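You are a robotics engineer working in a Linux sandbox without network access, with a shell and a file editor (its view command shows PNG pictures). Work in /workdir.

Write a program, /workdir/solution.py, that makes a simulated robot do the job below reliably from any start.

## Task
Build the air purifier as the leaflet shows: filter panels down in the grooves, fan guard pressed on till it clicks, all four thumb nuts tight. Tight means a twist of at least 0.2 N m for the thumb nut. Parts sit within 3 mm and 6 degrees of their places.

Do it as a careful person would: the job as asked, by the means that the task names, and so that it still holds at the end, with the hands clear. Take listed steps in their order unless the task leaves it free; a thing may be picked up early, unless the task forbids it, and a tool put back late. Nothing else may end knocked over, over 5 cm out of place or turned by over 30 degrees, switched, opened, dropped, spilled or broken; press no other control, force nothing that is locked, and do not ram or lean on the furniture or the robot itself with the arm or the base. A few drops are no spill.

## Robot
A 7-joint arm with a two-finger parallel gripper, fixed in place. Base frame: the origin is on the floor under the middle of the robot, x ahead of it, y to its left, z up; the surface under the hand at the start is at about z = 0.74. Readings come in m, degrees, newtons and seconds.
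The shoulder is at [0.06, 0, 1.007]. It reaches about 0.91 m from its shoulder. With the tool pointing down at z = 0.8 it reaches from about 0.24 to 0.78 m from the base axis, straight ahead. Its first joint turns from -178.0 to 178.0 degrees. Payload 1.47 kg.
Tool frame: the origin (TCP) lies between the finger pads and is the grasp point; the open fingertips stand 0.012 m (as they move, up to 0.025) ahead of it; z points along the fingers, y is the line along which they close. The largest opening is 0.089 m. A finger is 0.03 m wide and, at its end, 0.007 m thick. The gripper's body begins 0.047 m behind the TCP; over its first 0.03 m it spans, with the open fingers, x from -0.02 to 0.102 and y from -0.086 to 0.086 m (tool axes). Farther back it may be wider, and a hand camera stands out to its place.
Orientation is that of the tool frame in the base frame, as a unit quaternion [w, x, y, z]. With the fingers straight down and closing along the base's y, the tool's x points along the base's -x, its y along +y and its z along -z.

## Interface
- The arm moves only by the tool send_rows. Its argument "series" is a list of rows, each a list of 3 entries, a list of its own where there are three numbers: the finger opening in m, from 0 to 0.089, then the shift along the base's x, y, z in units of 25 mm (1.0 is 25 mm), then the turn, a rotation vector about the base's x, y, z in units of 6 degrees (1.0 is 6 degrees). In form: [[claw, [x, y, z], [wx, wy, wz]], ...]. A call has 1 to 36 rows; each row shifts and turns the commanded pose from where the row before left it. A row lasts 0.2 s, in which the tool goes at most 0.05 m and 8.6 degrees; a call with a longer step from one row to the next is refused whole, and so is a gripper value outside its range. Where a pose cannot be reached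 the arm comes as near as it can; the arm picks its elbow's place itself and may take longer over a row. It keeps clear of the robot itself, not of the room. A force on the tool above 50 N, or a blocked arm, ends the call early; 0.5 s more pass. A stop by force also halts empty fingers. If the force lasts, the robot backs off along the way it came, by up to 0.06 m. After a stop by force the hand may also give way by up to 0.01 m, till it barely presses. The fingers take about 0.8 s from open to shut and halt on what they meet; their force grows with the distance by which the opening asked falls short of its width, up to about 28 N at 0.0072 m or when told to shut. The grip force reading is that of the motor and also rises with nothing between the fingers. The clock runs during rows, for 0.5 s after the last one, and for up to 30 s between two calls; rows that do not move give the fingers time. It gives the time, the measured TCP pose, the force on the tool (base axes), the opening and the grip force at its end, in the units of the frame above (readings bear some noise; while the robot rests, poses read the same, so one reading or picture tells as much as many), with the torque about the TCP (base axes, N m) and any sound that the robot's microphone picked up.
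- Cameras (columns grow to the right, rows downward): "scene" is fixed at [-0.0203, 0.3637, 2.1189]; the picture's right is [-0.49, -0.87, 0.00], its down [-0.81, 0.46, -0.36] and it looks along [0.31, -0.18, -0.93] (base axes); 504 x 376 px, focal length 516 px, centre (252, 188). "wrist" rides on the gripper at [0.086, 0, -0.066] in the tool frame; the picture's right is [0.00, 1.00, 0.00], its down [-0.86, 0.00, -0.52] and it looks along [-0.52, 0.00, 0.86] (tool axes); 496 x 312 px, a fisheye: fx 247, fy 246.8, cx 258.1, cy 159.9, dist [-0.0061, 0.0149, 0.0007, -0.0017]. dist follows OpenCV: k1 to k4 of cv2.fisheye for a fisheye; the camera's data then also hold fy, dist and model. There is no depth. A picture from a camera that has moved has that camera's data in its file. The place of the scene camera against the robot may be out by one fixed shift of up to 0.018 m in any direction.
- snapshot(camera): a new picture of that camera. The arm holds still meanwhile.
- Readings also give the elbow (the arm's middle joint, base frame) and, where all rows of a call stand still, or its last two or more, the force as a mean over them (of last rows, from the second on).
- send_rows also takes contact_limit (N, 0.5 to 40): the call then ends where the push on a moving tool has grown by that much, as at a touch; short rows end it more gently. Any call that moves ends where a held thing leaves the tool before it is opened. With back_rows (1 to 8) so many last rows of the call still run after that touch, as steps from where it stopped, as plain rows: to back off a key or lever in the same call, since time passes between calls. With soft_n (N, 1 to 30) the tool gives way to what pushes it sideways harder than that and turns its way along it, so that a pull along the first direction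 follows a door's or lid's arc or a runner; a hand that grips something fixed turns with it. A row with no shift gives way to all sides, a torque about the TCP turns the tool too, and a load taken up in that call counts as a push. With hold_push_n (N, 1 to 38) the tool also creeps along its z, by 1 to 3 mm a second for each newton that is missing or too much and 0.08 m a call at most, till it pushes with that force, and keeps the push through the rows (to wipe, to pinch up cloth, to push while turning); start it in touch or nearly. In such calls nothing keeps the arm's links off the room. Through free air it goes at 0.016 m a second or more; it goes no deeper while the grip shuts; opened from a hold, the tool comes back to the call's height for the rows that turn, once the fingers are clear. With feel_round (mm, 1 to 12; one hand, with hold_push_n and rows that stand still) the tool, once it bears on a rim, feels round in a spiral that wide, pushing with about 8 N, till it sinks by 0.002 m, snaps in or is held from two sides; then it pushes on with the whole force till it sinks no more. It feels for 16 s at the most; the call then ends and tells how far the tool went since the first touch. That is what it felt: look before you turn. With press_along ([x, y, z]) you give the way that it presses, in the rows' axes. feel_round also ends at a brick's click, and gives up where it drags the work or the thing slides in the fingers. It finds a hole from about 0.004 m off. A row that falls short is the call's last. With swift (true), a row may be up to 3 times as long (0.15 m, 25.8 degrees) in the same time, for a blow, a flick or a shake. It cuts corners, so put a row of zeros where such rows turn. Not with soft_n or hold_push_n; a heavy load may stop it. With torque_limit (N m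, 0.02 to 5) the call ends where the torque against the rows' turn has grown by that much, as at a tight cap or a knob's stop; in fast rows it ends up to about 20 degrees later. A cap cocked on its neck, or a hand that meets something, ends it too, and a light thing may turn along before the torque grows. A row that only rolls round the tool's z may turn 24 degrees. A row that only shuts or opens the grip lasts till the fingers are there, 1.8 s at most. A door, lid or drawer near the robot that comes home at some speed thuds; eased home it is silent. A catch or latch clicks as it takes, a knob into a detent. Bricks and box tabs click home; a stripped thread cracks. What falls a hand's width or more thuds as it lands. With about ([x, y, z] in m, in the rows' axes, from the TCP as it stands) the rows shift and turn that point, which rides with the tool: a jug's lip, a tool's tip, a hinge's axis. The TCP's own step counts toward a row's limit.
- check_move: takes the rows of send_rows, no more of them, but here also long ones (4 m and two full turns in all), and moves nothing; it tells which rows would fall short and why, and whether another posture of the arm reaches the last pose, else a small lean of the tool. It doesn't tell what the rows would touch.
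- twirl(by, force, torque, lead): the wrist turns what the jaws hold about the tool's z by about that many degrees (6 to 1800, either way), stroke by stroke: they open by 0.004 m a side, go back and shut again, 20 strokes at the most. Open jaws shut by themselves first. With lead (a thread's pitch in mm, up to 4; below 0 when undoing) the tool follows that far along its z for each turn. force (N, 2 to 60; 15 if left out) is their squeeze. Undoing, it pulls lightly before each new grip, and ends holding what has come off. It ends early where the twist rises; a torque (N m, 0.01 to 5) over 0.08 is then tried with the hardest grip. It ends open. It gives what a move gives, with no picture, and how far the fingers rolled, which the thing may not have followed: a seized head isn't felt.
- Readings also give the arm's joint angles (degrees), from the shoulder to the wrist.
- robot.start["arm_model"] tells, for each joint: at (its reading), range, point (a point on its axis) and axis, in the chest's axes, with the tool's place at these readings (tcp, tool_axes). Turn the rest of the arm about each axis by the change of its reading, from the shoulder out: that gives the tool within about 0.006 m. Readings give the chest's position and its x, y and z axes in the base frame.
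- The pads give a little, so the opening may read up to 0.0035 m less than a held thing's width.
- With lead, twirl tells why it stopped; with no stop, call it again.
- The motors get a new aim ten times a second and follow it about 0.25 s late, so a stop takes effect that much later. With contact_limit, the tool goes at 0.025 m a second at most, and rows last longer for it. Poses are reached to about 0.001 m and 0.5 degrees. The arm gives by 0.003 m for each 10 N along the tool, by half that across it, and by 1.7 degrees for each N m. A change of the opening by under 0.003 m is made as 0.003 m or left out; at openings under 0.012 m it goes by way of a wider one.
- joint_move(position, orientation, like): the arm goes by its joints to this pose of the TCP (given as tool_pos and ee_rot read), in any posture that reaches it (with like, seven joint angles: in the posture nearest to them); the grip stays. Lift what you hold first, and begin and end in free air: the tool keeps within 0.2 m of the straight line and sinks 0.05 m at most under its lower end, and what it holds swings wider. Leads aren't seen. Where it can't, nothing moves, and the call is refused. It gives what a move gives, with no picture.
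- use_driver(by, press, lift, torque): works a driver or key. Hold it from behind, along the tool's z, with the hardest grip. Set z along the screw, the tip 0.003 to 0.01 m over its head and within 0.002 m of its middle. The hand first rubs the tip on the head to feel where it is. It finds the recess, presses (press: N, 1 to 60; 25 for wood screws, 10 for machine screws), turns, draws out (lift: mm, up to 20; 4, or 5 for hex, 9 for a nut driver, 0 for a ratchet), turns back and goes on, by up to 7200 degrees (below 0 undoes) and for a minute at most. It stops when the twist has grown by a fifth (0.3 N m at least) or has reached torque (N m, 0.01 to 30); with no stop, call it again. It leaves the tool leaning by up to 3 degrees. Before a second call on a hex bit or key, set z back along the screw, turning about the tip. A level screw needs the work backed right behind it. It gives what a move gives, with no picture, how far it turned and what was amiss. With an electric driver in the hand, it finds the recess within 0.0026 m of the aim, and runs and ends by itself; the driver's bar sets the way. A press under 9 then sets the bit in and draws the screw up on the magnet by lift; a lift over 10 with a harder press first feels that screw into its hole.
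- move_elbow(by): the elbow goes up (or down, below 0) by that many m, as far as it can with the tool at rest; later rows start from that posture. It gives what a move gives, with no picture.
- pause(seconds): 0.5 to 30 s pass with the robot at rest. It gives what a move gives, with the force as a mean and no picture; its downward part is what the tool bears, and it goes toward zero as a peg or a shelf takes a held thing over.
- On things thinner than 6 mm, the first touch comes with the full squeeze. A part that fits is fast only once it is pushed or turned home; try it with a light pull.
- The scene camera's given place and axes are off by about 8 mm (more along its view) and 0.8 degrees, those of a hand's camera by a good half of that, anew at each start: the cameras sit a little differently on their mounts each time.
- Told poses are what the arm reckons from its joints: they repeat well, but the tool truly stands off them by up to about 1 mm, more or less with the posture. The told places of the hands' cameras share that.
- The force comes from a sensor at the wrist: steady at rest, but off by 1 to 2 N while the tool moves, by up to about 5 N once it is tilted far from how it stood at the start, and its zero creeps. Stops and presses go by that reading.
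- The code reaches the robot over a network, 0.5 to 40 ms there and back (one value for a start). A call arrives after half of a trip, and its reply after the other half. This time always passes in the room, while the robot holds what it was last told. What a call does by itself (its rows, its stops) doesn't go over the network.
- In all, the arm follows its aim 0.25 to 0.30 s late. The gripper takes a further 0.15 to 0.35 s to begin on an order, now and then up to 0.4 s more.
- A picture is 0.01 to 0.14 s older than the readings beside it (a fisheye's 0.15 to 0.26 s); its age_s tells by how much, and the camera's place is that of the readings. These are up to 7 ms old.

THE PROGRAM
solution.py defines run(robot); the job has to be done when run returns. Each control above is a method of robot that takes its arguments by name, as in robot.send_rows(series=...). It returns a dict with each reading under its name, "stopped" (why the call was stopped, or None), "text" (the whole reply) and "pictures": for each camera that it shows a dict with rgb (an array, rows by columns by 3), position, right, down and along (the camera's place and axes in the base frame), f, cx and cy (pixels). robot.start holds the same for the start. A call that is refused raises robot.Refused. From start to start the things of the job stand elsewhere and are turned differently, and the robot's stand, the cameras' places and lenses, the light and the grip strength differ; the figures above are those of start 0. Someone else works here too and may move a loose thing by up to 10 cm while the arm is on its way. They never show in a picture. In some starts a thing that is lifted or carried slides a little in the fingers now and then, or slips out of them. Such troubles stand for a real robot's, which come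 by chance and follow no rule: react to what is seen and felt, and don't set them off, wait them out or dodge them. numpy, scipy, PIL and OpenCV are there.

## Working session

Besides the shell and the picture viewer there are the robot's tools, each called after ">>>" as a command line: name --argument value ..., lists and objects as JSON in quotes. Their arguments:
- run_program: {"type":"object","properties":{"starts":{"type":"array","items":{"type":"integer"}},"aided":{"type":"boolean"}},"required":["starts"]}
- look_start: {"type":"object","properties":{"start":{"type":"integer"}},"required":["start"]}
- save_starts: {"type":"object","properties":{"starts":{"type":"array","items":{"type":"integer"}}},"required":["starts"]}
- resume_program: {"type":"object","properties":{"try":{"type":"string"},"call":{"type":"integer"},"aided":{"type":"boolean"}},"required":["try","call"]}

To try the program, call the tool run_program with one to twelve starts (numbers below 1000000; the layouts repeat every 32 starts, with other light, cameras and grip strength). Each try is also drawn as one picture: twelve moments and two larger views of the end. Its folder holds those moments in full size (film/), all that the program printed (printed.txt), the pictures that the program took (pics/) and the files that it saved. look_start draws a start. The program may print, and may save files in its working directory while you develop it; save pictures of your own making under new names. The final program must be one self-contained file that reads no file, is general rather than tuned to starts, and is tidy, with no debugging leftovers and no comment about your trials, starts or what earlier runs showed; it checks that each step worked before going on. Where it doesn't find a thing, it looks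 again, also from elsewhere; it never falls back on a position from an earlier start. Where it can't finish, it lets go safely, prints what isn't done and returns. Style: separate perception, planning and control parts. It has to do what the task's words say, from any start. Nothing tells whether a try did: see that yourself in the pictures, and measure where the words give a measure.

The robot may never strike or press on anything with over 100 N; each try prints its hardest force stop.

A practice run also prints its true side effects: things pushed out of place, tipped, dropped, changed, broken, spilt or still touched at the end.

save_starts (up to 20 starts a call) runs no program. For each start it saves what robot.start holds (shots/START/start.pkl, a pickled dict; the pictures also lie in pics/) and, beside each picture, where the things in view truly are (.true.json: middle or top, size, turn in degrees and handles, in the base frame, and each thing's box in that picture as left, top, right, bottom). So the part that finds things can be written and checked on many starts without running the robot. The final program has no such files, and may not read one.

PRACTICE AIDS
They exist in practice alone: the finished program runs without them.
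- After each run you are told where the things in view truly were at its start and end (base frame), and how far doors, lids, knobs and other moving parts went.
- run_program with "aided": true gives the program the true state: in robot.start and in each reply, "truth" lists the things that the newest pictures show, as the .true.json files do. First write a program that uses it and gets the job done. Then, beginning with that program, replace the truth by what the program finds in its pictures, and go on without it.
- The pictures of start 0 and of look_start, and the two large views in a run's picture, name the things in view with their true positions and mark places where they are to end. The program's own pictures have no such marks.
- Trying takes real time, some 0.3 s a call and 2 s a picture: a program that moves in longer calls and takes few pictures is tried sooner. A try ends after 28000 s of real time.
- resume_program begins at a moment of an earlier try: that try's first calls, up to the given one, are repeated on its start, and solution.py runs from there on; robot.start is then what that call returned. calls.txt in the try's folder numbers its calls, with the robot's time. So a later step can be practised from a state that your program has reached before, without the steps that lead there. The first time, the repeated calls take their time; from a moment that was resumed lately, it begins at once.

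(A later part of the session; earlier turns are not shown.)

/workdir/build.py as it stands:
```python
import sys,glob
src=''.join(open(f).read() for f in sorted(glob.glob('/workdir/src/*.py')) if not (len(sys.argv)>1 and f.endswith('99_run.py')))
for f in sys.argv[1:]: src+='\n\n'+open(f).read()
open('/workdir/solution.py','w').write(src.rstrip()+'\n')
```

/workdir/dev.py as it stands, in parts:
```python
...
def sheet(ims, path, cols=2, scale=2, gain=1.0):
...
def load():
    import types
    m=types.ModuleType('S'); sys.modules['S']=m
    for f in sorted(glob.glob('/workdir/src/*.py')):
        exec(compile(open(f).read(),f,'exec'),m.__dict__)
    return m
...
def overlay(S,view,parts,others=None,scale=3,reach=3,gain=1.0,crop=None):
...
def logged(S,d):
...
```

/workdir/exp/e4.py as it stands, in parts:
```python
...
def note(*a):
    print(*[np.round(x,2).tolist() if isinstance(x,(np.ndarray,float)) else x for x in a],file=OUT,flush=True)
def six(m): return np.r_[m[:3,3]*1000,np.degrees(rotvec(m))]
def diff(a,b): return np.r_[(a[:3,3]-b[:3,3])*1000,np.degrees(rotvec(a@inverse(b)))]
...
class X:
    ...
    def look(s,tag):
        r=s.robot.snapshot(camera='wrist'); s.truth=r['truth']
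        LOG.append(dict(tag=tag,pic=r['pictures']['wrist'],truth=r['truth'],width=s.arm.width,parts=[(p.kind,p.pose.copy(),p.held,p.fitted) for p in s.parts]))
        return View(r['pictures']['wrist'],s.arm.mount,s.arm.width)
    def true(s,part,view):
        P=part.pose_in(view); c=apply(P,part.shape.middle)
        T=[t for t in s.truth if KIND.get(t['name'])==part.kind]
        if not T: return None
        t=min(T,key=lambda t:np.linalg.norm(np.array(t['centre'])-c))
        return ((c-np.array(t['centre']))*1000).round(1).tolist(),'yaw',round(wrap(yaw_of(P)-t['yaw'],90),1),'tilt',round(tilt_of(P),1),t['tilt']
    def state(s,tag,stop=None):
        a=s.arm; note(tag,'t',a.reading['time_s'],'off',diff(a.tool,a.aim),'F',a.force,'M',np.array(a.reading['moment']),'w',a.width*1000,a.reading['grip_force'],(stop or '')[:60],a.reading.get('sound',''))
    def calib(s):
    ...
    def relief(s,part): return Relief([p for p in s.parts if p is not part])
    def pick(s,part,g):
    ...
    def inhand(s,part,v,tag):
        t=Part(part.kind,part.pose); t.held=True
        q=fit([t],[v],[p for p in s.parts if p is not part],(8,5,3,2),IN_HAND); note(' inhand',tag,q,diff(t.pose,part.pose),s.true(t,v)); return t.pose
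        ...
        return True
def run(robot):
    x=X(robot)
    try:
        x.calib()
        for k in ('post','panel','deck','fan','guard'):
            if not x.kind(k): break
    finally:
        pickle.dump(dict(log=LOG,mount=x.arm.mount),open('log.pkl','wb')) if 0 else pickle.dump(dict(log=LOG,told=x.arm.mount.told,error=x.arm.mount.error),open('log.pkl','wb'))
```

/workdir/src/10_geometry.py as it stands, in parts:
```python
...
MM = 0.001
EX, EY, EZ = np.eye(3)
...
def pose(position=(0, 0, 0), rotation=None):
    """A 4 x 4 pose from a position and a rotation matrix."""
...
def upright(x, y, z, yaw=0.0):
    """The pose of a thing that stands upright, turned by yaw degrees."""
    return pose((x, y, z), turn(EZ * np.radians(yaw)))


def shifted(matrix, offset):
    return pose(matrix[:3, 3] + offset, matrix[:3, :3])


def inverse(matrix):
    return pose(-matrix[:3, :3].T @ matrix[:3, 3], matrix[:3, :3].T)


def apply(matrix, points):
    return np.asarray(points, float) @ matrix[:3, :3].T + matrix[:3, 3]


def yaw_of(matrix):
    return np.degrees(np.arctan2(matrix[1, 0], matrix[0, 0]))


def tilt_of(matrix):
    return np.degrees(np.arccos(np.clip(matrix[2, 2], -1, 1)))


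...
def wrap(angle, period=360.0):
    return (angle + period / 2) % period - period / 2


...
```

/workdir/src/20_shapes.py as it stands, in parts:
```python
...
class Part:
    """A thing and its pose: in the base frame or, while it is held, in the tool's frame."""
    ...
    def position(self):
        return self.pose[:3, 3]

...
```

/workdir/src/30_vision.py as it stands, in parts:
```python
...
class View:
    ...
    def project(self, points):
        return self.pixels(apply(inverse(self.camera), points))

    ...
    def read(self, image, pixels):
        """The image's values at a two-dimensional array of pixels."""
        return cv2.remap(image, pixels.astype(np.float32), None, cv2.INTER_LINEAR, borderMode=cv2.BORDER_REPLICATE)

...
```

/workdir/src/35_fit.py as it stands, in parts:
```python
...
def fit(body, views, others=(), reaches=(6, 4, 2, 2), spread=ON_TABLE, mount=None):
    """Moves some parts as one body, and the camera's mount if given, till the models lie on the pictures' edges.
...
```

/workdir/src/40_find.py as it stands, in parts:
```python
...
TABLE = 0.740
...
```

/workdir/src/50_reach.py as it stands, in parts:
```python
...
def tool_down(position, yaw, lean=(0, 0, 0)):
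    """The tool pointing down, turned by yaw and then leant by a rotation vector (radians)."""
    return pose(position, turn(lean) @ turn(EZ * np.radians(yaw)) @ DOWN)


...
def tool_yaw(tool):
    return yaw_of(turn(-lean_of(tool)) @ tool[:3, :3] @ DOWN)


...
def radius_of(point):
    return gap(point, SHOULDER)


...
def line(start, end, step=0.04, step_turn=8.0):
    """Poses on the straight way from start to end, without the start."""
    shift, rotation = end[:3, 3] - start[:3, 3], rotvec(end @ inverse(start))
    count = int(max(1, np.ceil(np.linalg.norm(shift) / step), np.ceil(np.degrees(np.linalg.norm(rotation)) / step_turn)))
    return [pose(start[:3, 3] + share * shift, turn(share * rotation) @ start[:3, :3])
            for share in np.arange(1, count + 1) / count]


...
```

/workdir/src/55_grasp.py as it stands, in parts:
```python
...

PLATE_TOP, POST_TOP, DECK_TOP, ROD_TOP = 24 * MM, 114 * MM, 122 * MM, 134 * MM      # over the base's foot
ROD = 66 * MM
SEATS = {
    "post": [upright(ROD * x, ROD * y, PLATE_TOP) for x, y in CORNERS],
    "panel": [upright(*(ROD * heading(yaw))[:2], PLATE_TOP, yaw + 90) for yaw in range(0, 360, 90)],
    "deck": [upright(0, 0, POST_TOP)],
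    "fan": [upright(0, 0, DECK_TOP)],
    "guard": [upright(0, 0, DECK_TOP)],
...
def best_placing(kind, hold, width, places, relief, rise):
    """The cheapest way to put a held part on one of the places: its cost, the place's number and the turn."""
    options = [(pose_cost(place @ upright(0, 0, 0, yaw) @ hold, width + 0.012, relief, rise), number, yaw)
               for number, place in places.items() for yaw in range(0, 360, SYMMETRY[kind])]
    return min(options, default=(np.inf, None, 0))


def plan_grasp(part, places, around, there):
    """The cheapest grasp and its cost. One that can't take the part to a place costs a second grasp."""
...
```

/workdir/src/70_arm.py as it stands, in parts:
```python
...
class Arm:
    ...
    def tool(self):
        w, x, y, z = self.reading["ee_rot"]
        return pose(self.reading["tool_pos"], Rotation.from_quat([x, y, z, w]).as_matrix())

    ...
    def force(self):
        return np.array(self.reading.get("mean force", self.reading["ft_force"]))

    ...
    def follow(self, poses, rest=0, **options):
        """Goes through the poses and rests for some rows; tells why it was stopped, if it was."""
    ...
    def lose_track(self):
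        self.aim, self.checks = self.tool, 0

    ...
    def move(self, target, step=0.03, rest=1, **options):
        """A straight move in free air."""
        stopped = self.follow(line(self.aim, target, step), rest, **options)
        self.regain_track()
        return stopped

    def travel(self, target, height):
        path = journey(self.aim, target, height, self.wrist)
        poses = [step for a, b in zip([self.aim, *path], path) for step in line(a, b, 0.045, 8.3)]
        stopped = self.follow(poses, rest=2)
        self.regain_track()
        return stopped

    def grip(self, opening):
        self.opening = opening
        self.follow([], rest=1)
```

View /workdir/tmp.png

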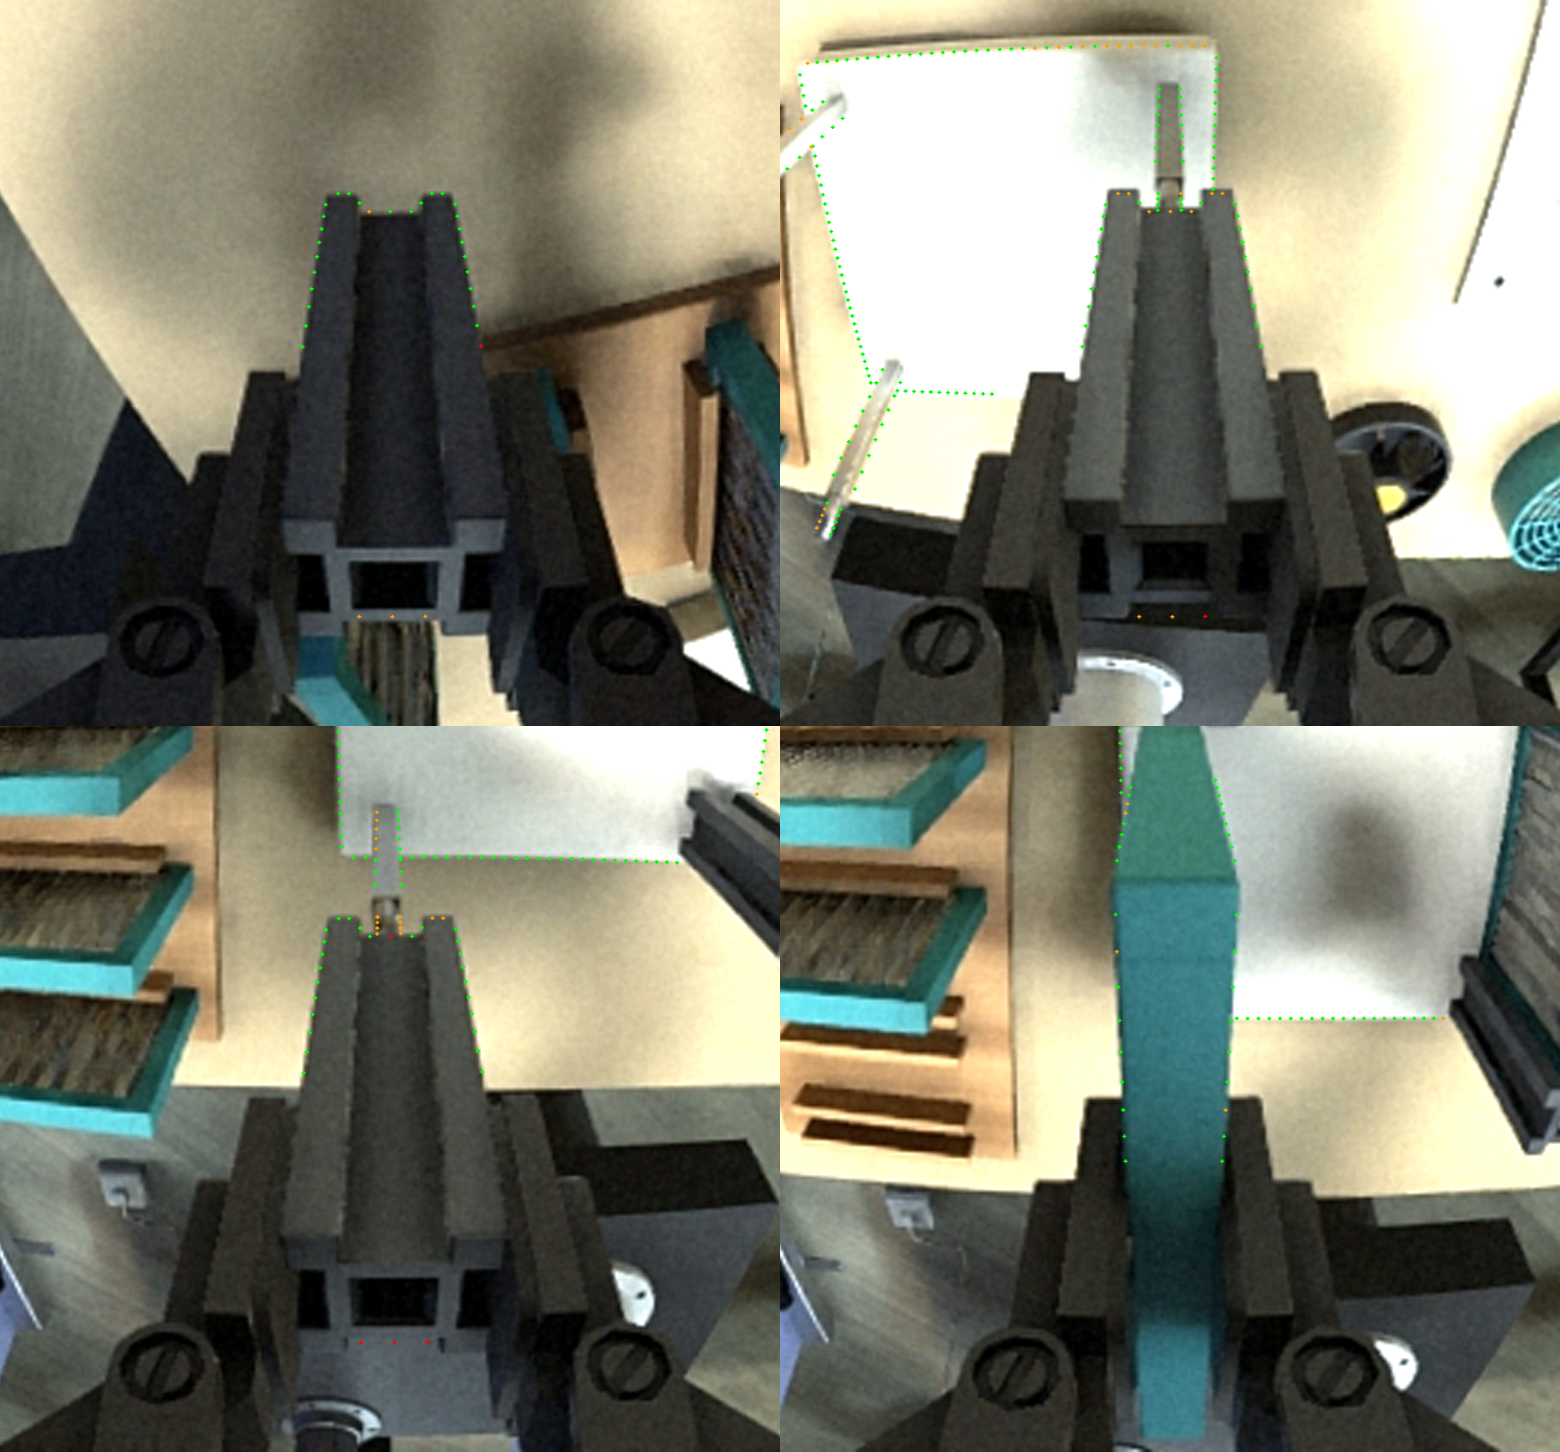

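```bash
cd /workdir && tail -5 runs/007_start9/calls.txt | cut -c1-200; python - <<'E'
s=open('src/55_grasp.py').read()
s=s.replace("24 * MM, 114 * MM, 122 * MM, 134 * MM","25 * MM, 115 * MM, 123 * MM, 134 * MM")
open('src/55_grasp.py','w').write(s)
s=open('exp/e4.py').read()
s=s.replace("np.round(x,2).tolist() if isinstance(x,(np.ndarray,float)) else x","(' '.join('%.1f'%v for v in x).join('[]') if isinstance(x,np.ndarray) else '%.2f'%x if isinstance(x,float) else x)")
s=s.replace("""return ((c-np.array(t['centre']))*1000).round(1).tolist(),'yaw',round(wrap(yaw_of(P)-t['yaw'],90),1),'tilt',round(tilt_of(P),1),t['tilt']""","""return 'vs truth %.1f %.1f %.1f yaw %.1f tilt %.1f/%d'%(*((c-np.array(t['centre']))*1000),wrap(yaw_of(P)-t['yaw'],90),tilt_of(P),t['tilt'])""")
s=s.replace("note(tag,'t',a.reading['time_s'],'off',diff(a.tool,a.aim),'F',a.force,'M',np.array(a.reading['moment']),'w',a.width*1000,a.reading['grip_force'],(stop or '')[:60],a.reading.get('sound',''))","note(tag,'t',int(a.reading['time_s']),'z %.1f'%((a.tool[2,3]-TABLE)*1000),'off',diff(a.tool,a.aim)[:3],'F',a.force,'w %.1f'%(a.width*1000),(stop or '')[:18],{k:v for k,v in a.reading.items() if 'sound' in k or 'hear' in k} or '')")
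open('exp/lib.py','w').write(s[:s.index('def run(robot)')])
E
cat > exp/e5.py <<'E'
def run(robot):
    G=pickle.load(open('/workdir/runs/007_start9/log.pkl','rb'))
    robot.start=dict(robot.start); r=robot.snapshot(camera='wrist'); robot.start['pictures']=r['pictures']; robot.start['truth']=r['truth']
    x=X(robot); a=x.arm; a.mount.told=G['told']; a.mount.error=G['error']; a.opening=0.04
    x.parts=[]
    for k,p,h,f in G['log'][-1]['parts']:
        q=Part(k,p); q.fitted=f; x.parts.append(q)
    x.base=x.parts[0]; deck=[p for p in x.parts if p.kind=='deck'][0]; guard=[p for p in x.parts if p.kind=='guard'][0]
    deck.pose=shifted(deck.pose,EZ*0.001); guard.pose=shifted(guard.pose,EZ*0.003)
    try:
        v=x.look('deck'); note('deck',fit([deck],[v],x.parts,(6,4,2,2)),x.true(deck,v))
        a.grip(0.0); top=np.array([*deck.position[:2],TABLE+0.178])
        a.move(tool_down(top+EZ*0.030,tool_yaw(a.aim)),rest=2); x.state('over')
        stop=a.follow(line(a.aim,shifted(a.aim,-EZ*0.012),0.002),contact_limit=4); x.state('touch',stop)
        for k in range(8):
            stop=a.follow(line(a.aim,shifted(a.aim,-EZ*0.002),0.001),rest=3); x.state('press',stop)
            if 'click' in a.reading['text']: note(a.reading['text'],list(a.reading)); break
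            if a.force[2]>42: break
        a.move(shifted(a.aim,EZ*0.06)); v=x.look('pressed'); note('guard',x.true(guard,v),[t for t in x.truth if t['name']=='fan guard'])
        nut=min([p for p in x.parts if p.kind=='nut'],key=lambda p:radius_of(p.position))
        places={k:x.base.pose@v for k,v in enumerate(SEATS['nut'])}; R=x.relief(nut)
        c,g=plan_grasp(nut,places,R,R); c2,k,yaw=best_placing('nut',g.hold,g.width,places,R,0.03)
        x.pick(nut,g)
        goal=lambda h: shifted(upright(*deck.position[:2],TABLE,yaw_of(deck.pose)+90*round((yaw_of(x.base.pose)-yaw_of(deck.pose))/90))@SEATS['nut'][k]@upright(0,0,0,yaw)@inverse(nut.pose),EZ*h)
        a.travel(goal(0.024),1.0); v=x.look('hover'); old=deck.pose; note('deck',fit([deck],[v],x.parts,(6,4,2,2)),diff(deck.pose,old),x.true(deck,v)); x.inhand(nut,v,'hover')
        a.move(goal(0.016),rest=2); x.look('entry')
        stop=a.follow(line(a.aim,goal(0.0),0.002),contact_limit=4); x.state('touch h %.1f'%((a.tool-goal(0))[2,3]*1000),stop); v=x.look('touch'); note(x.true(nut,v))
        for n in range(6):
            a.reading=robot.twirl(by=360 if n<2 else 1080,lead=1.0,torque=0.3); a.lose_track(); x.state('twirl h %.1f'%((a.tool-goal(0))[2,3]*1000),a.reading['stopped'])
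            note({k:v for k,v in a.reading.items() if k not in ('text','truth','pictures','chest axes','chest position','elbow','tool_pos','ee_rot','mean force')})
            v=x.look('twirled'); note([t for t in x.truth if t['name']=='thumb nut' and t['centre'][2]>0.8])
            if a.reading['stopped']: break
        note(a.reading['text'])
    finally:
        pickle.dump(dict(log=LOG,told=x.arm.mount.told,error=x.arm.mount.error),open('log.pkl','wb'))
E
python build.py exp/lib.py exp/e5.py && python -c "import solution" && rm -f out.txt
```

```text
292 505.7 s snapshot
293 507.7 s send_rows
294 508.7 s send_rows
295 510.1 s send_rows
296 510.1 s snapshot
```

>>> resume_program --try "007_start9" --call 295 --aided true

```text
start 9: the program ran to its end; ended at 733 s after 39 calls; force stops 0; side effects: none; picture: runs/008_start9/film.png
truly, at the start (base frame, m): purifier base middle [0.478, 0.077, 0.807], turned 8.0 degrees; corner post middle [0.365, 0.383, 0.785], turned 160.0 degrees; corner post middle [0.62, 0.373, 0.785], turned 164.0 degrees; corner post middle [0.513, 0.382, 0.785], turned 60.0 degrees; corner post middle [0.597, 0.427, 0.785], turned 6.0 degrees; filter panel middle [0.322, 0.269, 0.794], turned -94.0 degrees; filter panel middle [0.382, 0.265, 0.794], turned -94.0 degrees; filter panel middle [0.442, 0.261, 0.794], turned -94.0 degrees; filter panel middle [0.502, 0.257, 0.794], turned -94.0 degrees; fan deck middle [0.551, -0.216, 0.755], turned -88.0 degrees; fan unit middle [0.354, -0.127, 0.756], turned 83.0 degrees; fan guard middle [0.347, -0.27, 0.766], turned -80.0 degrees; thumb nut middle [0.689, -0.372, 0.748], turned 146.0 degrees; thumb nut middle [0.538, -0.369, 0.748], turned 36.0 degrees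; thumb nut middle [0.654, -0.441, 0.748], turned 22.0 degrees; thumb nut middle [0.708, -0.237, 0.748], turned -78.0 degrees
truly, at the end (base frame, m): purifier base middle [0.477, 0.066, 0.807], turned 1.0 degrees; corner post middle [0.545, 0.001, 0.81], turned 91.0 degrees; corner post middle [0.413, -0.002, 0.81], turned -1.0 degrees; corner post middle [0.542, 0.133, 0.81], turned -89.0 degrees; filter panel middle [0.479, 0.0, 0.809], turned -178.0 degrees; filter panel middle [0.412, 0.064, 0.809], turned -89.0 degrees; filter panel middle [0.543, 0.068, 0.809], turned -89.0 degrees; fan deck middle [0.478, 0.066, 0.87], turned -89.0 degrees; fan unit middle [0.478, 0.067, 0.881], turned 125.0 degrees; fan guard middle [0.477, 0.066, 0.892], turned -33.0 degrees; thumb nut middle [0.689, -0.372, 0.748], turned 146.0 degrees; thumb nut middle [0.541, 0.133, 0.871], turned -92.0 degrees; thumb nut middle [0.654, -0.441, 0.748], turned 22.0 degrees; thumb nut middle [0.708, -0.237, 0.748], turned -78.0 degrees; filter holder middle [0.412, 0.263, 0.754], turned -94.0 degrees; leaflet middle [0.783, 0.111, 0.873], turned -89.0 degrees
```

```bash
cd /workdir && cat runs/008_start9/out.txt | cut -c1-700
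```

```text
deck 1.00 vs truth -0.8 -0.0 -0.8 yaw 0.1 tilt 0.0/0
over t 513 z 207.9 off [-0.1 0.1 -0.1] F [0.2 0.8 0.1] w 0.0  
touch t 514 z 202.5 off [0.3 0.0 0.0] F [-0.2 0.9 1.0] w 0.0 stopped in row 6:  
press t 516 z 202.5 off [0.5 0.0 2.0] F [-1.2 0.7 4.3] w 0.0  
press t 518 z 202.4 off [0.6 0.0 3.9] F [-2.8 0.6 8.1] w 0.0  
press t 520 z 202.4 off [0.9 0.1 5.9] F [-4.3 0.4 11.8] w 0.0  
press t 522 z 202.4 off [1.3 0.1 7.9] F [-4.4 0.9 14.7] w 0.0  
press t 523 z 202.3 off [1.4 0.0 9.8] F [-5.7 0.6 18.2] w 0.0  
press t 525 z 202.4 off [1.4 -0.1 11.9] F [-6.7 -1.0 21.6] w 0.0  
press t 527 z 202.3 off [1.5 -0.1 13.8] F [-8.3 -1.3 25.2] w 0.0  
press t 529 z 202.2 off [1.7 0.0 15.7] F [-8.9 -1.2 26.7] w 0.0  
guard vs truth 0.6 -1.2 -2.1 yaw 4.1 tilt 0.0/0 [{'name': 'fan guard', 'centre': [0.477, 0.066, 0.892], 'size': [0.107, 0.107, 0.052], 'yaw': -33.0, 'tilt': 0, 'foot_top_z': [0.866, 0.918]}]
 pre 0.80 [-1.6 1.3 0.0 -0.0 -0.0 0.0] vs truth -1.6 1.3 -0.5 yaw 0.0 tilt 0.0/0
 down t 539 z 28.1 off [-0.3 0.1 -0.2] F [-0.3 1.0 0.2] w 42.0  
 open 0.70 [-0.4 0.4 0.0 -0.0 -0.0 0.0] vs truth -2.0 1.7 -0.5 yaw 0.0 tilt 0.0/0
 shut t 542 z 28.3 off [-0.2 0.1 -0.0] F [-0.2 1.0 0.3] w 26.1  
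 shut 0.74 [-0.1 -0.4 0.0 -0.0 -0.0 -0.0] vs truth -2.1 1.2 -0.5 yaw -0.0 tilt 0.0/0
 hold [0.2 0.1 0.3 -0.1 0.3 -0.2]
 inhand table 0.78 [12.7 -0.3 -9.9 -0.0 7.5 -0.1] vs truth 7.2 -6.0 9.2 yaw 0.2 tilt 7.5/0
 lift t 543 z 58.4 off [-0.2 -0.1 0.1] F [-0.2 1.2 0.2] w 26.1  
 inhand lift 1.00 [2.0 -0.1 -1.4 0.1 2.0 -0.0] vs truth -0.5 -0.2 0.3 yaw 0.0 tilt 2.0/0
deck 0.98 [0.3 -2.7 0.0 0.0 0.0 -0.1] vs truth -1.5 -2.7 -0.8 yaw 0.0 tilt 0.0/0
 inhand hover 0.94 [2.3 -0.0 -1.9 -0.1 1.6 0.0] vs truth -0.1 -0.0 1.6 yaw 0.7 tilt 1.8/1
touch h 10.0 t 553 z 161.6 off [-0.2 -0.0 -0.0] F [-0.2 1.3 0.5] w 26.1 stopped in row 6:  
vs truth -2.1 -0.6 -0.1 yaw 0.2 tilt 0.2/0
twirl h 10.0 t 582 z 161.6 off [0.0 0.0 0.0] F [-0.2 1.2 0.4] w 39.1  
{'stopped': None, 'time_s': 582.1, 'ft_force': [-0.2, 1.2, 0.4], 'moment': [-0.18, -0.04, 0.0], 'width': 0.0391, 'grip_force': 0.0, 'joint angles': [8.5, 10.2, 7.2, 115.7, -1.5, 54.9, 0.8], 'fingers rolled': 360.0, 'strokes': 4}
[{'name': 'thumb nut', 'centre': [0.542, 0.132, 0.876], 'size': [0.027, 0.027, 0.016], 'yaw': 90.0, 'tilt': 0, 'foot_top_z': [0.868, 0.884]}]
twirl h 9.1 t 611 z 160.7 off [0.0 0.0 0.0] F [-0.1 1.3 0.4] w 39.1  
{'stopped': None, 'time_s': 611.7, 'ft_force': [0.0, 1.1, 0.4], 'moment': [-0.17, -0.01, 0.0], 'width': 0.0391, 'grip_force': 0.0, 'joint angles': [8.4, 10.3, 7.3, 115.6, -1.7, 55.0, 1.3], 'fingers rolled': 360.0, 'strokes': 4}
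[{'name': 'thumb nut', 'centre': [0.542, 0.132, 0.875], 'size': [0.027, 0.027, 0.016], 'yaw': 90.0, 'tilt': 0, 'foot_top_z': [0.867, 0.883]}]
twirl h 6.1 t 676 z 157.7 off [0.0 0.0 0.0] F [-0.2 0.9 0.3] w 39.1  
{'stopped': None, 'time_s': 676.8, 'ft_force': [-0.2, 0.9, 0.3], 'moment': [-0.14, -0.03, 0.0], 'width': 0.0391, 'grip_force': 0.2, 'joint angles': [20.1, 10.9, -5.2, 115.2, 2.0, 55.3, 148.7], 'fingers rolled': 1050.0, 'strokes': 7}
[{'name': 'thumb nut', 'centre': [0.541, 0.133, 0.872], 'size': [0.027, 0.027, 0.016], 'yaw': 120.0, 'tilt': 0, 'foot_top_z': [0.864, 0.88]}]
twirl h 4.8 t 733 z 156.4 off [0.0 0.0 0.0] F [0.1 1.0 0.3] w 39.1 the twist at the w 
{'stopped': 'the twist at the wrist rose to the torque asked for', 'time_s': 733.3, 'ft_force': [0.5, 1.2, 0.3], 'moment': [-0.18, 0.07, 0.01], 'width': 0.0391, 'grip_force': 0.1, 'joint angles': [8.3, 11.2, 7.4, 114.9, -1.5, 55.5, 3.7], 'fingers rolled': 552.0, 'strokes': 6}
[{'name': 'thumb nut', 'centre': [0.541, 0.133, 0.871], 'size': [0.027, 0.027, 0.016], 'yaw': -92.0, 'tilt': 0, 'foot_top_z': [0.863, 0.879]}]
time_s: 733.3
tool_pos: [0.5417, 0.133, 0.8964]
ee_rot: [0.0, 0.994, 0.111, -0.014]
ft_force: [0.5, 1.2, 0.3]
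mean force: [0.15, 0.99, 0.32]
moment: [-0.18, 0.07, 0.01]
width: 0.0391
grip_force: 0.1
joint angles: [8.3, 11.2, 7.4, 114.9, -1.5, 55.5, 3.7]
elbow: [0.1661, 0.0222, 1.2841]
chest position: [0.0, -0.0001, 1.0069]
chest axes: [[1.0, 0.0, 0.0], [0.0, 1.0, 0.0], [0.0, 0.0, 1.0]]
fingers rolled: 552.0
strokes: 6
stopped: the twist at the wrist rose to the torque asked for
```

```bash
cd /workdir
python - <<'E'
s=open('exp/e5.py').read()
a=s.index("        for k in range(8):"); b=s.index("    finally:")
s=s[:a]+'''        for k in range(16):
            side=np.r_[a.force[:2]-F0[:2],0]/6000
            stop=a.follow(line(a.aim,shifted(a.aim,side-EZ*(0.003 if a.force[2]<25 else 0.0015)),0.002),rest=3); x.state('press',stop)
            if 'click' in a.reading['text']: note(a.reading['text'],list(a.reading)); break
            if a.force[2]>43 or stop: break
        a.move(shifted(a.aim,EZ*0.06)); v=x.look('pressed'); note('guard',x.true(guard,v),[t for t in x.truth if t['name']=='fan guard'])
'''+s[b:]
s=s.replace("x.state('over')","x.state('over'); F0=a.force")
open('exp/e6.py','w').write(s)
E
python build.py exp/lib.py exp/e6.py
```

```text
(no output)
```

>>> resume_program --try "007_start9" --call 295 --aided true

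```text
start 9: the program ran to its end; ended at 538 s after 22 calls; force stops 0; side effects: none; picture: runs/009_start9/film.png
truly, at the start (base frame, m): purifier base middle [0.478, 0.077, 0.807], turned 8.0 degrees; corner post middle [0.365, 0.383, 0.785], turned 160.0 degrees; corner post middle [0.62, 0.373, 0.785], turned 164.0 degrees; corner post middle [0.513, 0.382, 0.785], turned 60.0 degrees; corner post middle [0.597, 0.427, 0.785], turned 6.0 degrees; filter panel middle [0.322, 0.269, 0.794], turned -94.0 degrees; filter panel middle [0.382, 0.265, 0.794], turned -94.0 degrees; filter panel middle [0.442, 0.261, 0.794], turned -94.0 degrees; filter panel middle [0.502, 0.257, 0.794], turned -94.0 degrees; fan deck middle [0.551, -0.216, 0.755], turned -88.0 degrees; fan unit middle [0.354, -0.127, 0.756], turned 83.0 degrees; fan guard middle [0.347, -0.27, 0.766], turned -80.0 degrees; thumb nut middle [0.689, -0.372, 0.748], turned 146.0 degrees; thumb nut middle [0.538, -0.369, 0.748], turned 36.0 degrees; thumb nut middle [0.654, -0.441, 0.748], turned 22.0 degrees; thumb nut middle [0.708, -0.237, 0.748], turned -78.0 degrees
truly, at the end (base frame, m): purifier base middle [0.477, 0.065, 0.807], turned 1.0 degrees; corner post middle [0.545, 0.001, 0.81], turned 90.0 degrees; corner post middle [0.41, 0.13, 0.81], turned 91.0 degrees; corner post middle [0.412, -0.002, 0.81], turned -2.0 degrees; filter panel middle [0.478, 0.0, 0.809], turned -178.0 degrees; filter panel middle [0.412, 0.064, 0.809], turned -89.0 degrees; fan deck middle [0.476, 0.066, 0.87], turned -89.0 degrees; fan unit middle [0.477, 0.066, 0.882], turned 125.0 degrees; fan guard middle [0.476, 0.066, 0.891], turned -33.0 degrees; thumb nut middle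 [0.689, -0.372, 0.748], turned 146.0 degrees; thumb nut middle [0.538, -0.369, 0.748], turned 36.0 degrees; thumb nut middle [0.654, -0.441, 0.748], turned 22.0 degrees; thumb nut middle [0.708, -0.237, 0.748], turned -78.0 degrees; filter holder middle [0.412, 0.263, 0.754], turned -94.0 degrees; leaflet middle [0.783, 0.111, 0.873], turned -89.0 degrees
```

```bash
cd /workdir; cat runs/009_start9/out.txt | cut -c1-400
```

```text
deck 1.00 vs truth -0.9 -0.0 -0.8 yaw 0.1 tilt 0.0/0
over t 513 z 207.9 off [0.1 -0.1 -0.1] F [0.1 0.9 0.2] w 0.0  
touch t 514 z 202.5 off [0.4 -0.1 0.0] F [-0.6 1.2 1.1] w 0.0 stopped in row 6:  
press t 516 z 202.4 off [0.8 0.1 2.9] F [-1.7 -0.4 5.7] w 0.0  
press t 518 z 202.3 off [1.2 0.1 5.8] F [-2.5 0.9 10.6] w 0.0  
press t 519 z 202.3 off [1.6 0.2 8.8] F [-4.7 -0.7 16.0] w 0.0  
press t 521 z 202.2 off [2.4 0.5 11.7] F [-5.3 -0.5 20.6] w 0.0  
press t 522 z 202.1 off [3.3 0.6 14.6] F [-5.8 -0.2 25.1] w 0.0  
press t 524 z 202.2 off [4.2 0.8 16.2] F [-4.5 0.3 26.0] w 0.0  
press t 525 z 201.3 off [4.6 0.3 16.8] F [-3.9 0.5 27.5] w 0.0  {'heard': 'snap'}
press t 526 z 201.4 off [5.2 0.5 18.4] F [-3.2 -0.7 28.4] w 0.0  
press t 528 z 201.4 off [5.8 0.7 19.9] F [-2.5 -0.4 31.0] w 0.0  
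press t 529 z 201.4 off [6.2 0.9 21.4] F [-3.0 -0.5 32.7] w 0.0  
press t 531 z 201.4 off [6.7 1.1 22.9] F [-3.4 1.5 35.7] w 0.0  
press t 532 z 201.4 off [7.2 1.0 24.4] F [-3.3 -0.0 37.3] w 0.0  
press t 533 z 201.4 off [7.8 1.1 25.9] F [-2.6 0.3 40.0] w 0.0  
press t 535 z 201.4 off [8.2 1.2 27.4] F [-3.2 0.3 41.7] w 0.0  
press t 536 z 201.4 off [8.7 1.3 28.9] F [-2.8 0.7 44.5] w 0.0  
guard vs truth 1.6 -1.2 -1.1 yaw 4.1 tilt 0.0/0 [{'name': 'fan guard', 'centre': [0.476, 0.066, 0.891], 'size': [0.107, 0.107, 0.052], 'yaw': -33.0, 'tilt': 0, 'foot_top_z': [0.865, 0.917]}]
```

```bash
cd /workdir
python - <<'E'
from dev import *
S=load(); L=logged(S,'007_start9'); M=logged(S,'008_start9')
print([(i,e[0]) for i,e in enumerate(M)])
E=[L[78],L[86],L[98],M[4],M[6],M[9]]
sheet([overlay(S,e[1],[p for p in e[2] if p.held or p.kind=='deck' or (p.kind=='nut' and e is M[4])],e[2],gain=1.2,scale=2,crop=(50,0,446,312)) for e in E],'tmp.png',cols=2,scale=1)
E
```

```text
[(0, 'deck'), (1, 'pressed'), (2, 'pre'), (3, 'open'), (4, 'shut'), (5, 'lift'), (6, 'hover'), (7, 'entry'), (8, 'touch'), (9, 'twirled'), (10, 'twirled'), (11, 'twirled'), (12, 'twirled')]
```

View /workdir/tmp.png

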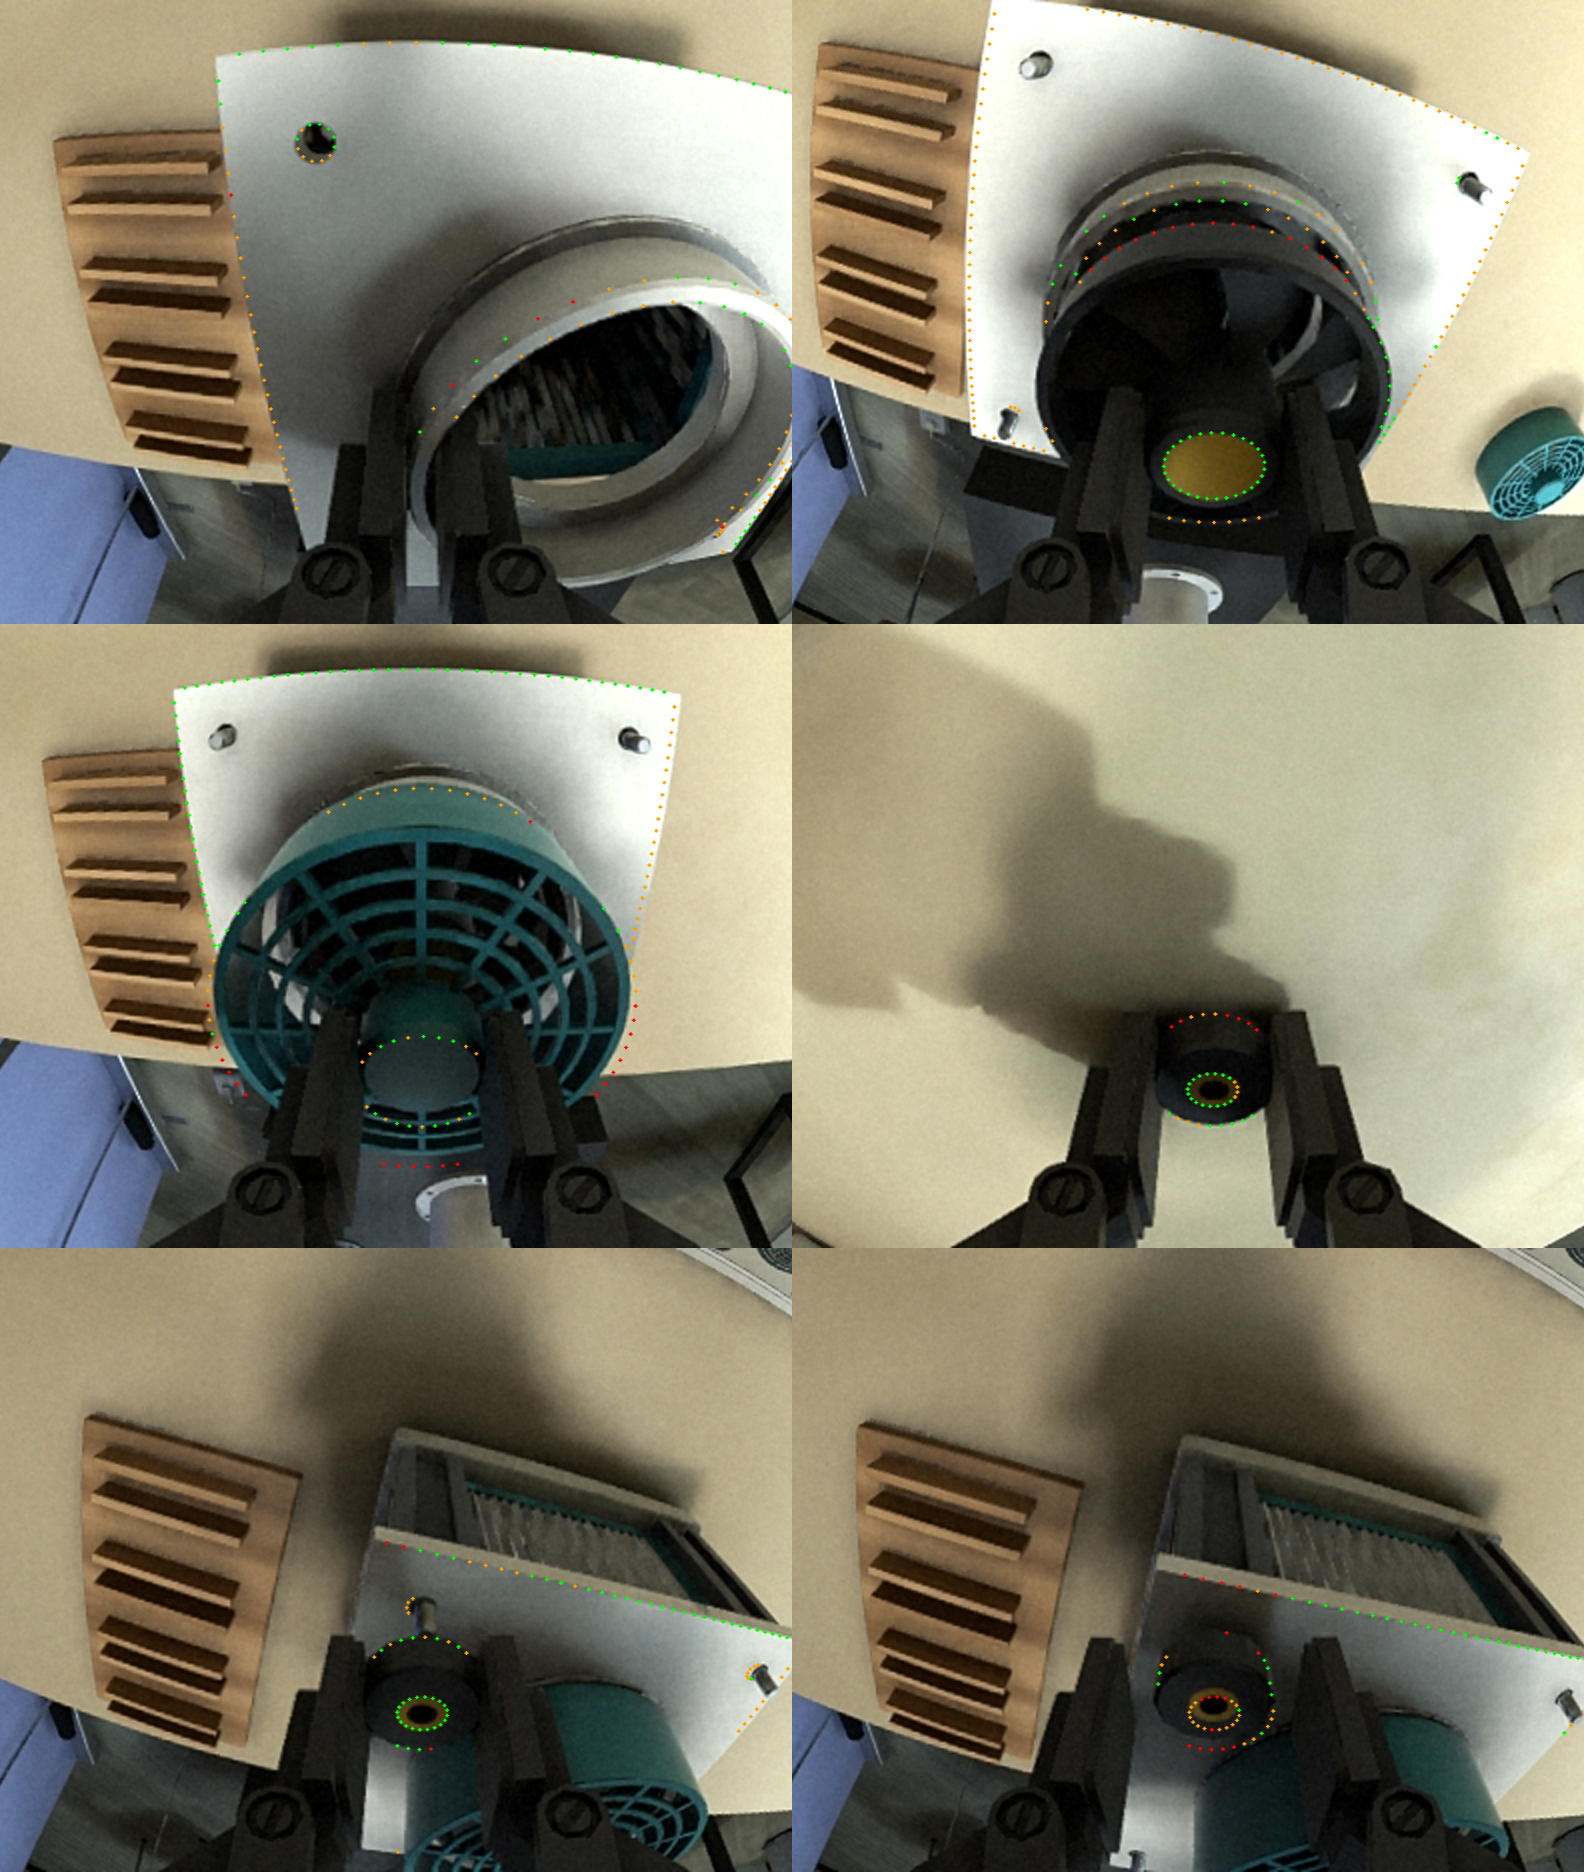

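```bash
cd /workdir && cat dims.py; python - <<'E'
from dev import *
S=load(); L=logged(S,'007_start9'); M=logged(S,'008_start9')
def draw(v):
    im=cv2.resize(np.clip(v.rgb*2.5,0,255).astype(np.uint8),None,fx=3,fy=3,interpolation=cv2.INTER_CUBIC)
    sh=v.hand.shape
    for lo,hi in zip(sh.low,sh.high):
        c=np.array([[x,y,z] for x in (lo[0],hi[0]) for y in (lo[1],hi[1]) for z in (lo[2],hi[2])])
        for i in range(8):
            for j in (1,2,4):
                if not i&j:
                    p=c[i]+(c[i|j]-c[i])*np.linspace(0,1,20)[:,None]
                    px=v.project(S.apply(v.tool,p))
                    cv2.polylines(im,[np.round((px+.5)*3-.5).astype(np.int32)],False,(255,0,0),1)
    return im[400:,150:-100]
sheet([draw(L[0][1]),draw(M[3][1]),draw(L[45][1])],'tmp.png',cols=1,scale=1)
E
```

```text
from dev import *
import json
def fit_dims(S,parts,views,mount,keys,reaches=(4,3,3,2,2),priors={},spread=None,vs=(0.0005,0.0012)):
    D=S.D; nP=len(parts); nV=len(views); nK=len(keys)
    N=6*nP+6+6*nV+nK
    stiff=np.r_[np.tile(S.ON_TABLE if spread is None else spread,nP),S.MOUNT_SPREAD,np.tile([vs[0]]*3+[vs[1]]*3,nV),[priors.get(k,5.) for k in keys]]**-2.
    moved=np.zeros(N)
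    for reach in reaches:
        base=S.all_shapes()
        for p in parts: p.shape=base[p.kind]
        alt={}
        for k in keys:
            D[k]+=1e-3; alt[k]=S.all_shapes(); D[k]-=1e-3
        H=np.diag(stiff); g=stiff*moved; res={}
        for j,v in enumerate(views):
            for i,p in enumerate(parts):
                s=S.Sighting(v,p,parts,reach)
                if not len(s.points): continue
                e,bp,bm=s.linearised()
                eye=S.apply(S.inverse(p.pose),v.camera[:3,3]); r0=p.shape.edges_from(eye)[s.index,:3]
                bk=np.zeros((len(e),nK))
                for a,k in enumerate(keys):
                    r1=alt[k][p.kind].edges_from(eye)
                    d=(r1[s.index,:3]-r0)/1e-3
                    bk[:,a]=((d@p.pose[:3,:3].T)*bp[:,:3]).sum(1)
                J=np.hstack([bp,bm,bm,bk]); c=np.r_[6*i:6*i+6,6*nP:6*nP+6,6*nP+6+6*j:6*nP+12+6*j,N-nK:N]
                W=J*S.robust_weights(e,max(reach,1.5))[:,None]
                H[np.ix_(c,c)]+=W.T@J; g[c]+=W.T@e
                res.setdefault(p.kind,[]).extend(e)
        ch=-np.linalg.solve(H,g); moved+=ch
        for i,p in enumerate(parts): S.nudge(p,ch[6*i:6*i+6])
        m=ch[6*nP:6*nP+6]; mount.error=mount.error@S.pose(m[:3],S.turn(m[3:]))
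        for j,v in enumerate(views):
            m=ch[6*nP+6+6*j:6*nP+12+6*j]; v.told=v.told@S.pose(m[:3],S.turn(m[3:]))
        for a,k in enumerate(keys): D[k]+=ch[N-nK+a]
    base=S.all_shapes()
    for p in parts: p.shape=base[p.kind]
    sd=np.sqrt(np.diag(np.linalg.inv(H)))[N-nK:]
    print(' '.join('%s=%.2f(%.2f)'%(k,D[k],s) for k,s in zip(keys,sd)))
    print({k:round(float(np.median(np.abs(v))),3) for k,v in res.items()})
    print('mount',(mount.error[:3,3]*1000).round(2),np.degrees(S.rotvec(mount.error)).round(3))
    pv=moved[6*nP+6:N-nK].reshape(-1,6); print('view sd',(pv[:,:3].std(0)*1000).round(2),np.degrees(pv[:,3:].std(0)).round(3))
if __name__=='__main__':
    S=load(); S.PIXEL_SHIFT=float(sys.argv[1])
    L=pickle.load(open('runs/003_start9/log.pkl','rb'))
    a=np.arcsin(0.5171)
    mount=S.Mount(S.pose([0.0865,0,-0.0666],np.column_stack([[0,1,0],[-np.cos(a),0,-np.sin(a)],[-np.sin(a),0,np.cos(a)]])))
    views=[S.View(r['pictures']['wrist'],mount,0.089) for r in L[:33]]
    mount.error,ps=pickle.load(open('tmp/m.pkl','rb')); parts=[S.Part(k,p) for k,p in ps]
    keys='base_half base_z rod_at rod_half tip_r post_half post_rib post_core post_z pan_x pan_y pan_z deck_half deck_z hole_r hole_at col_out col_in col_z fan_r fan_z hub_z gold_r guard_r guard_z knob_r knob_z nut_r nut_z0 nut_z brass_r'.split()
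    fit_dims(S,parts,views,mount,keys,reaches=(4,4,3,3,2,2,2))
    pickle.dump((mount.error,[(p.kind,p.pose) for p in parts],S.D,[v.told for v in views]),open('tmp/m2.pkl','wb'))
    sheet([overlay(S,views[i],parts,scale=2) for i in (7,14,21,30)],'tmp/a.png',2,1)
```

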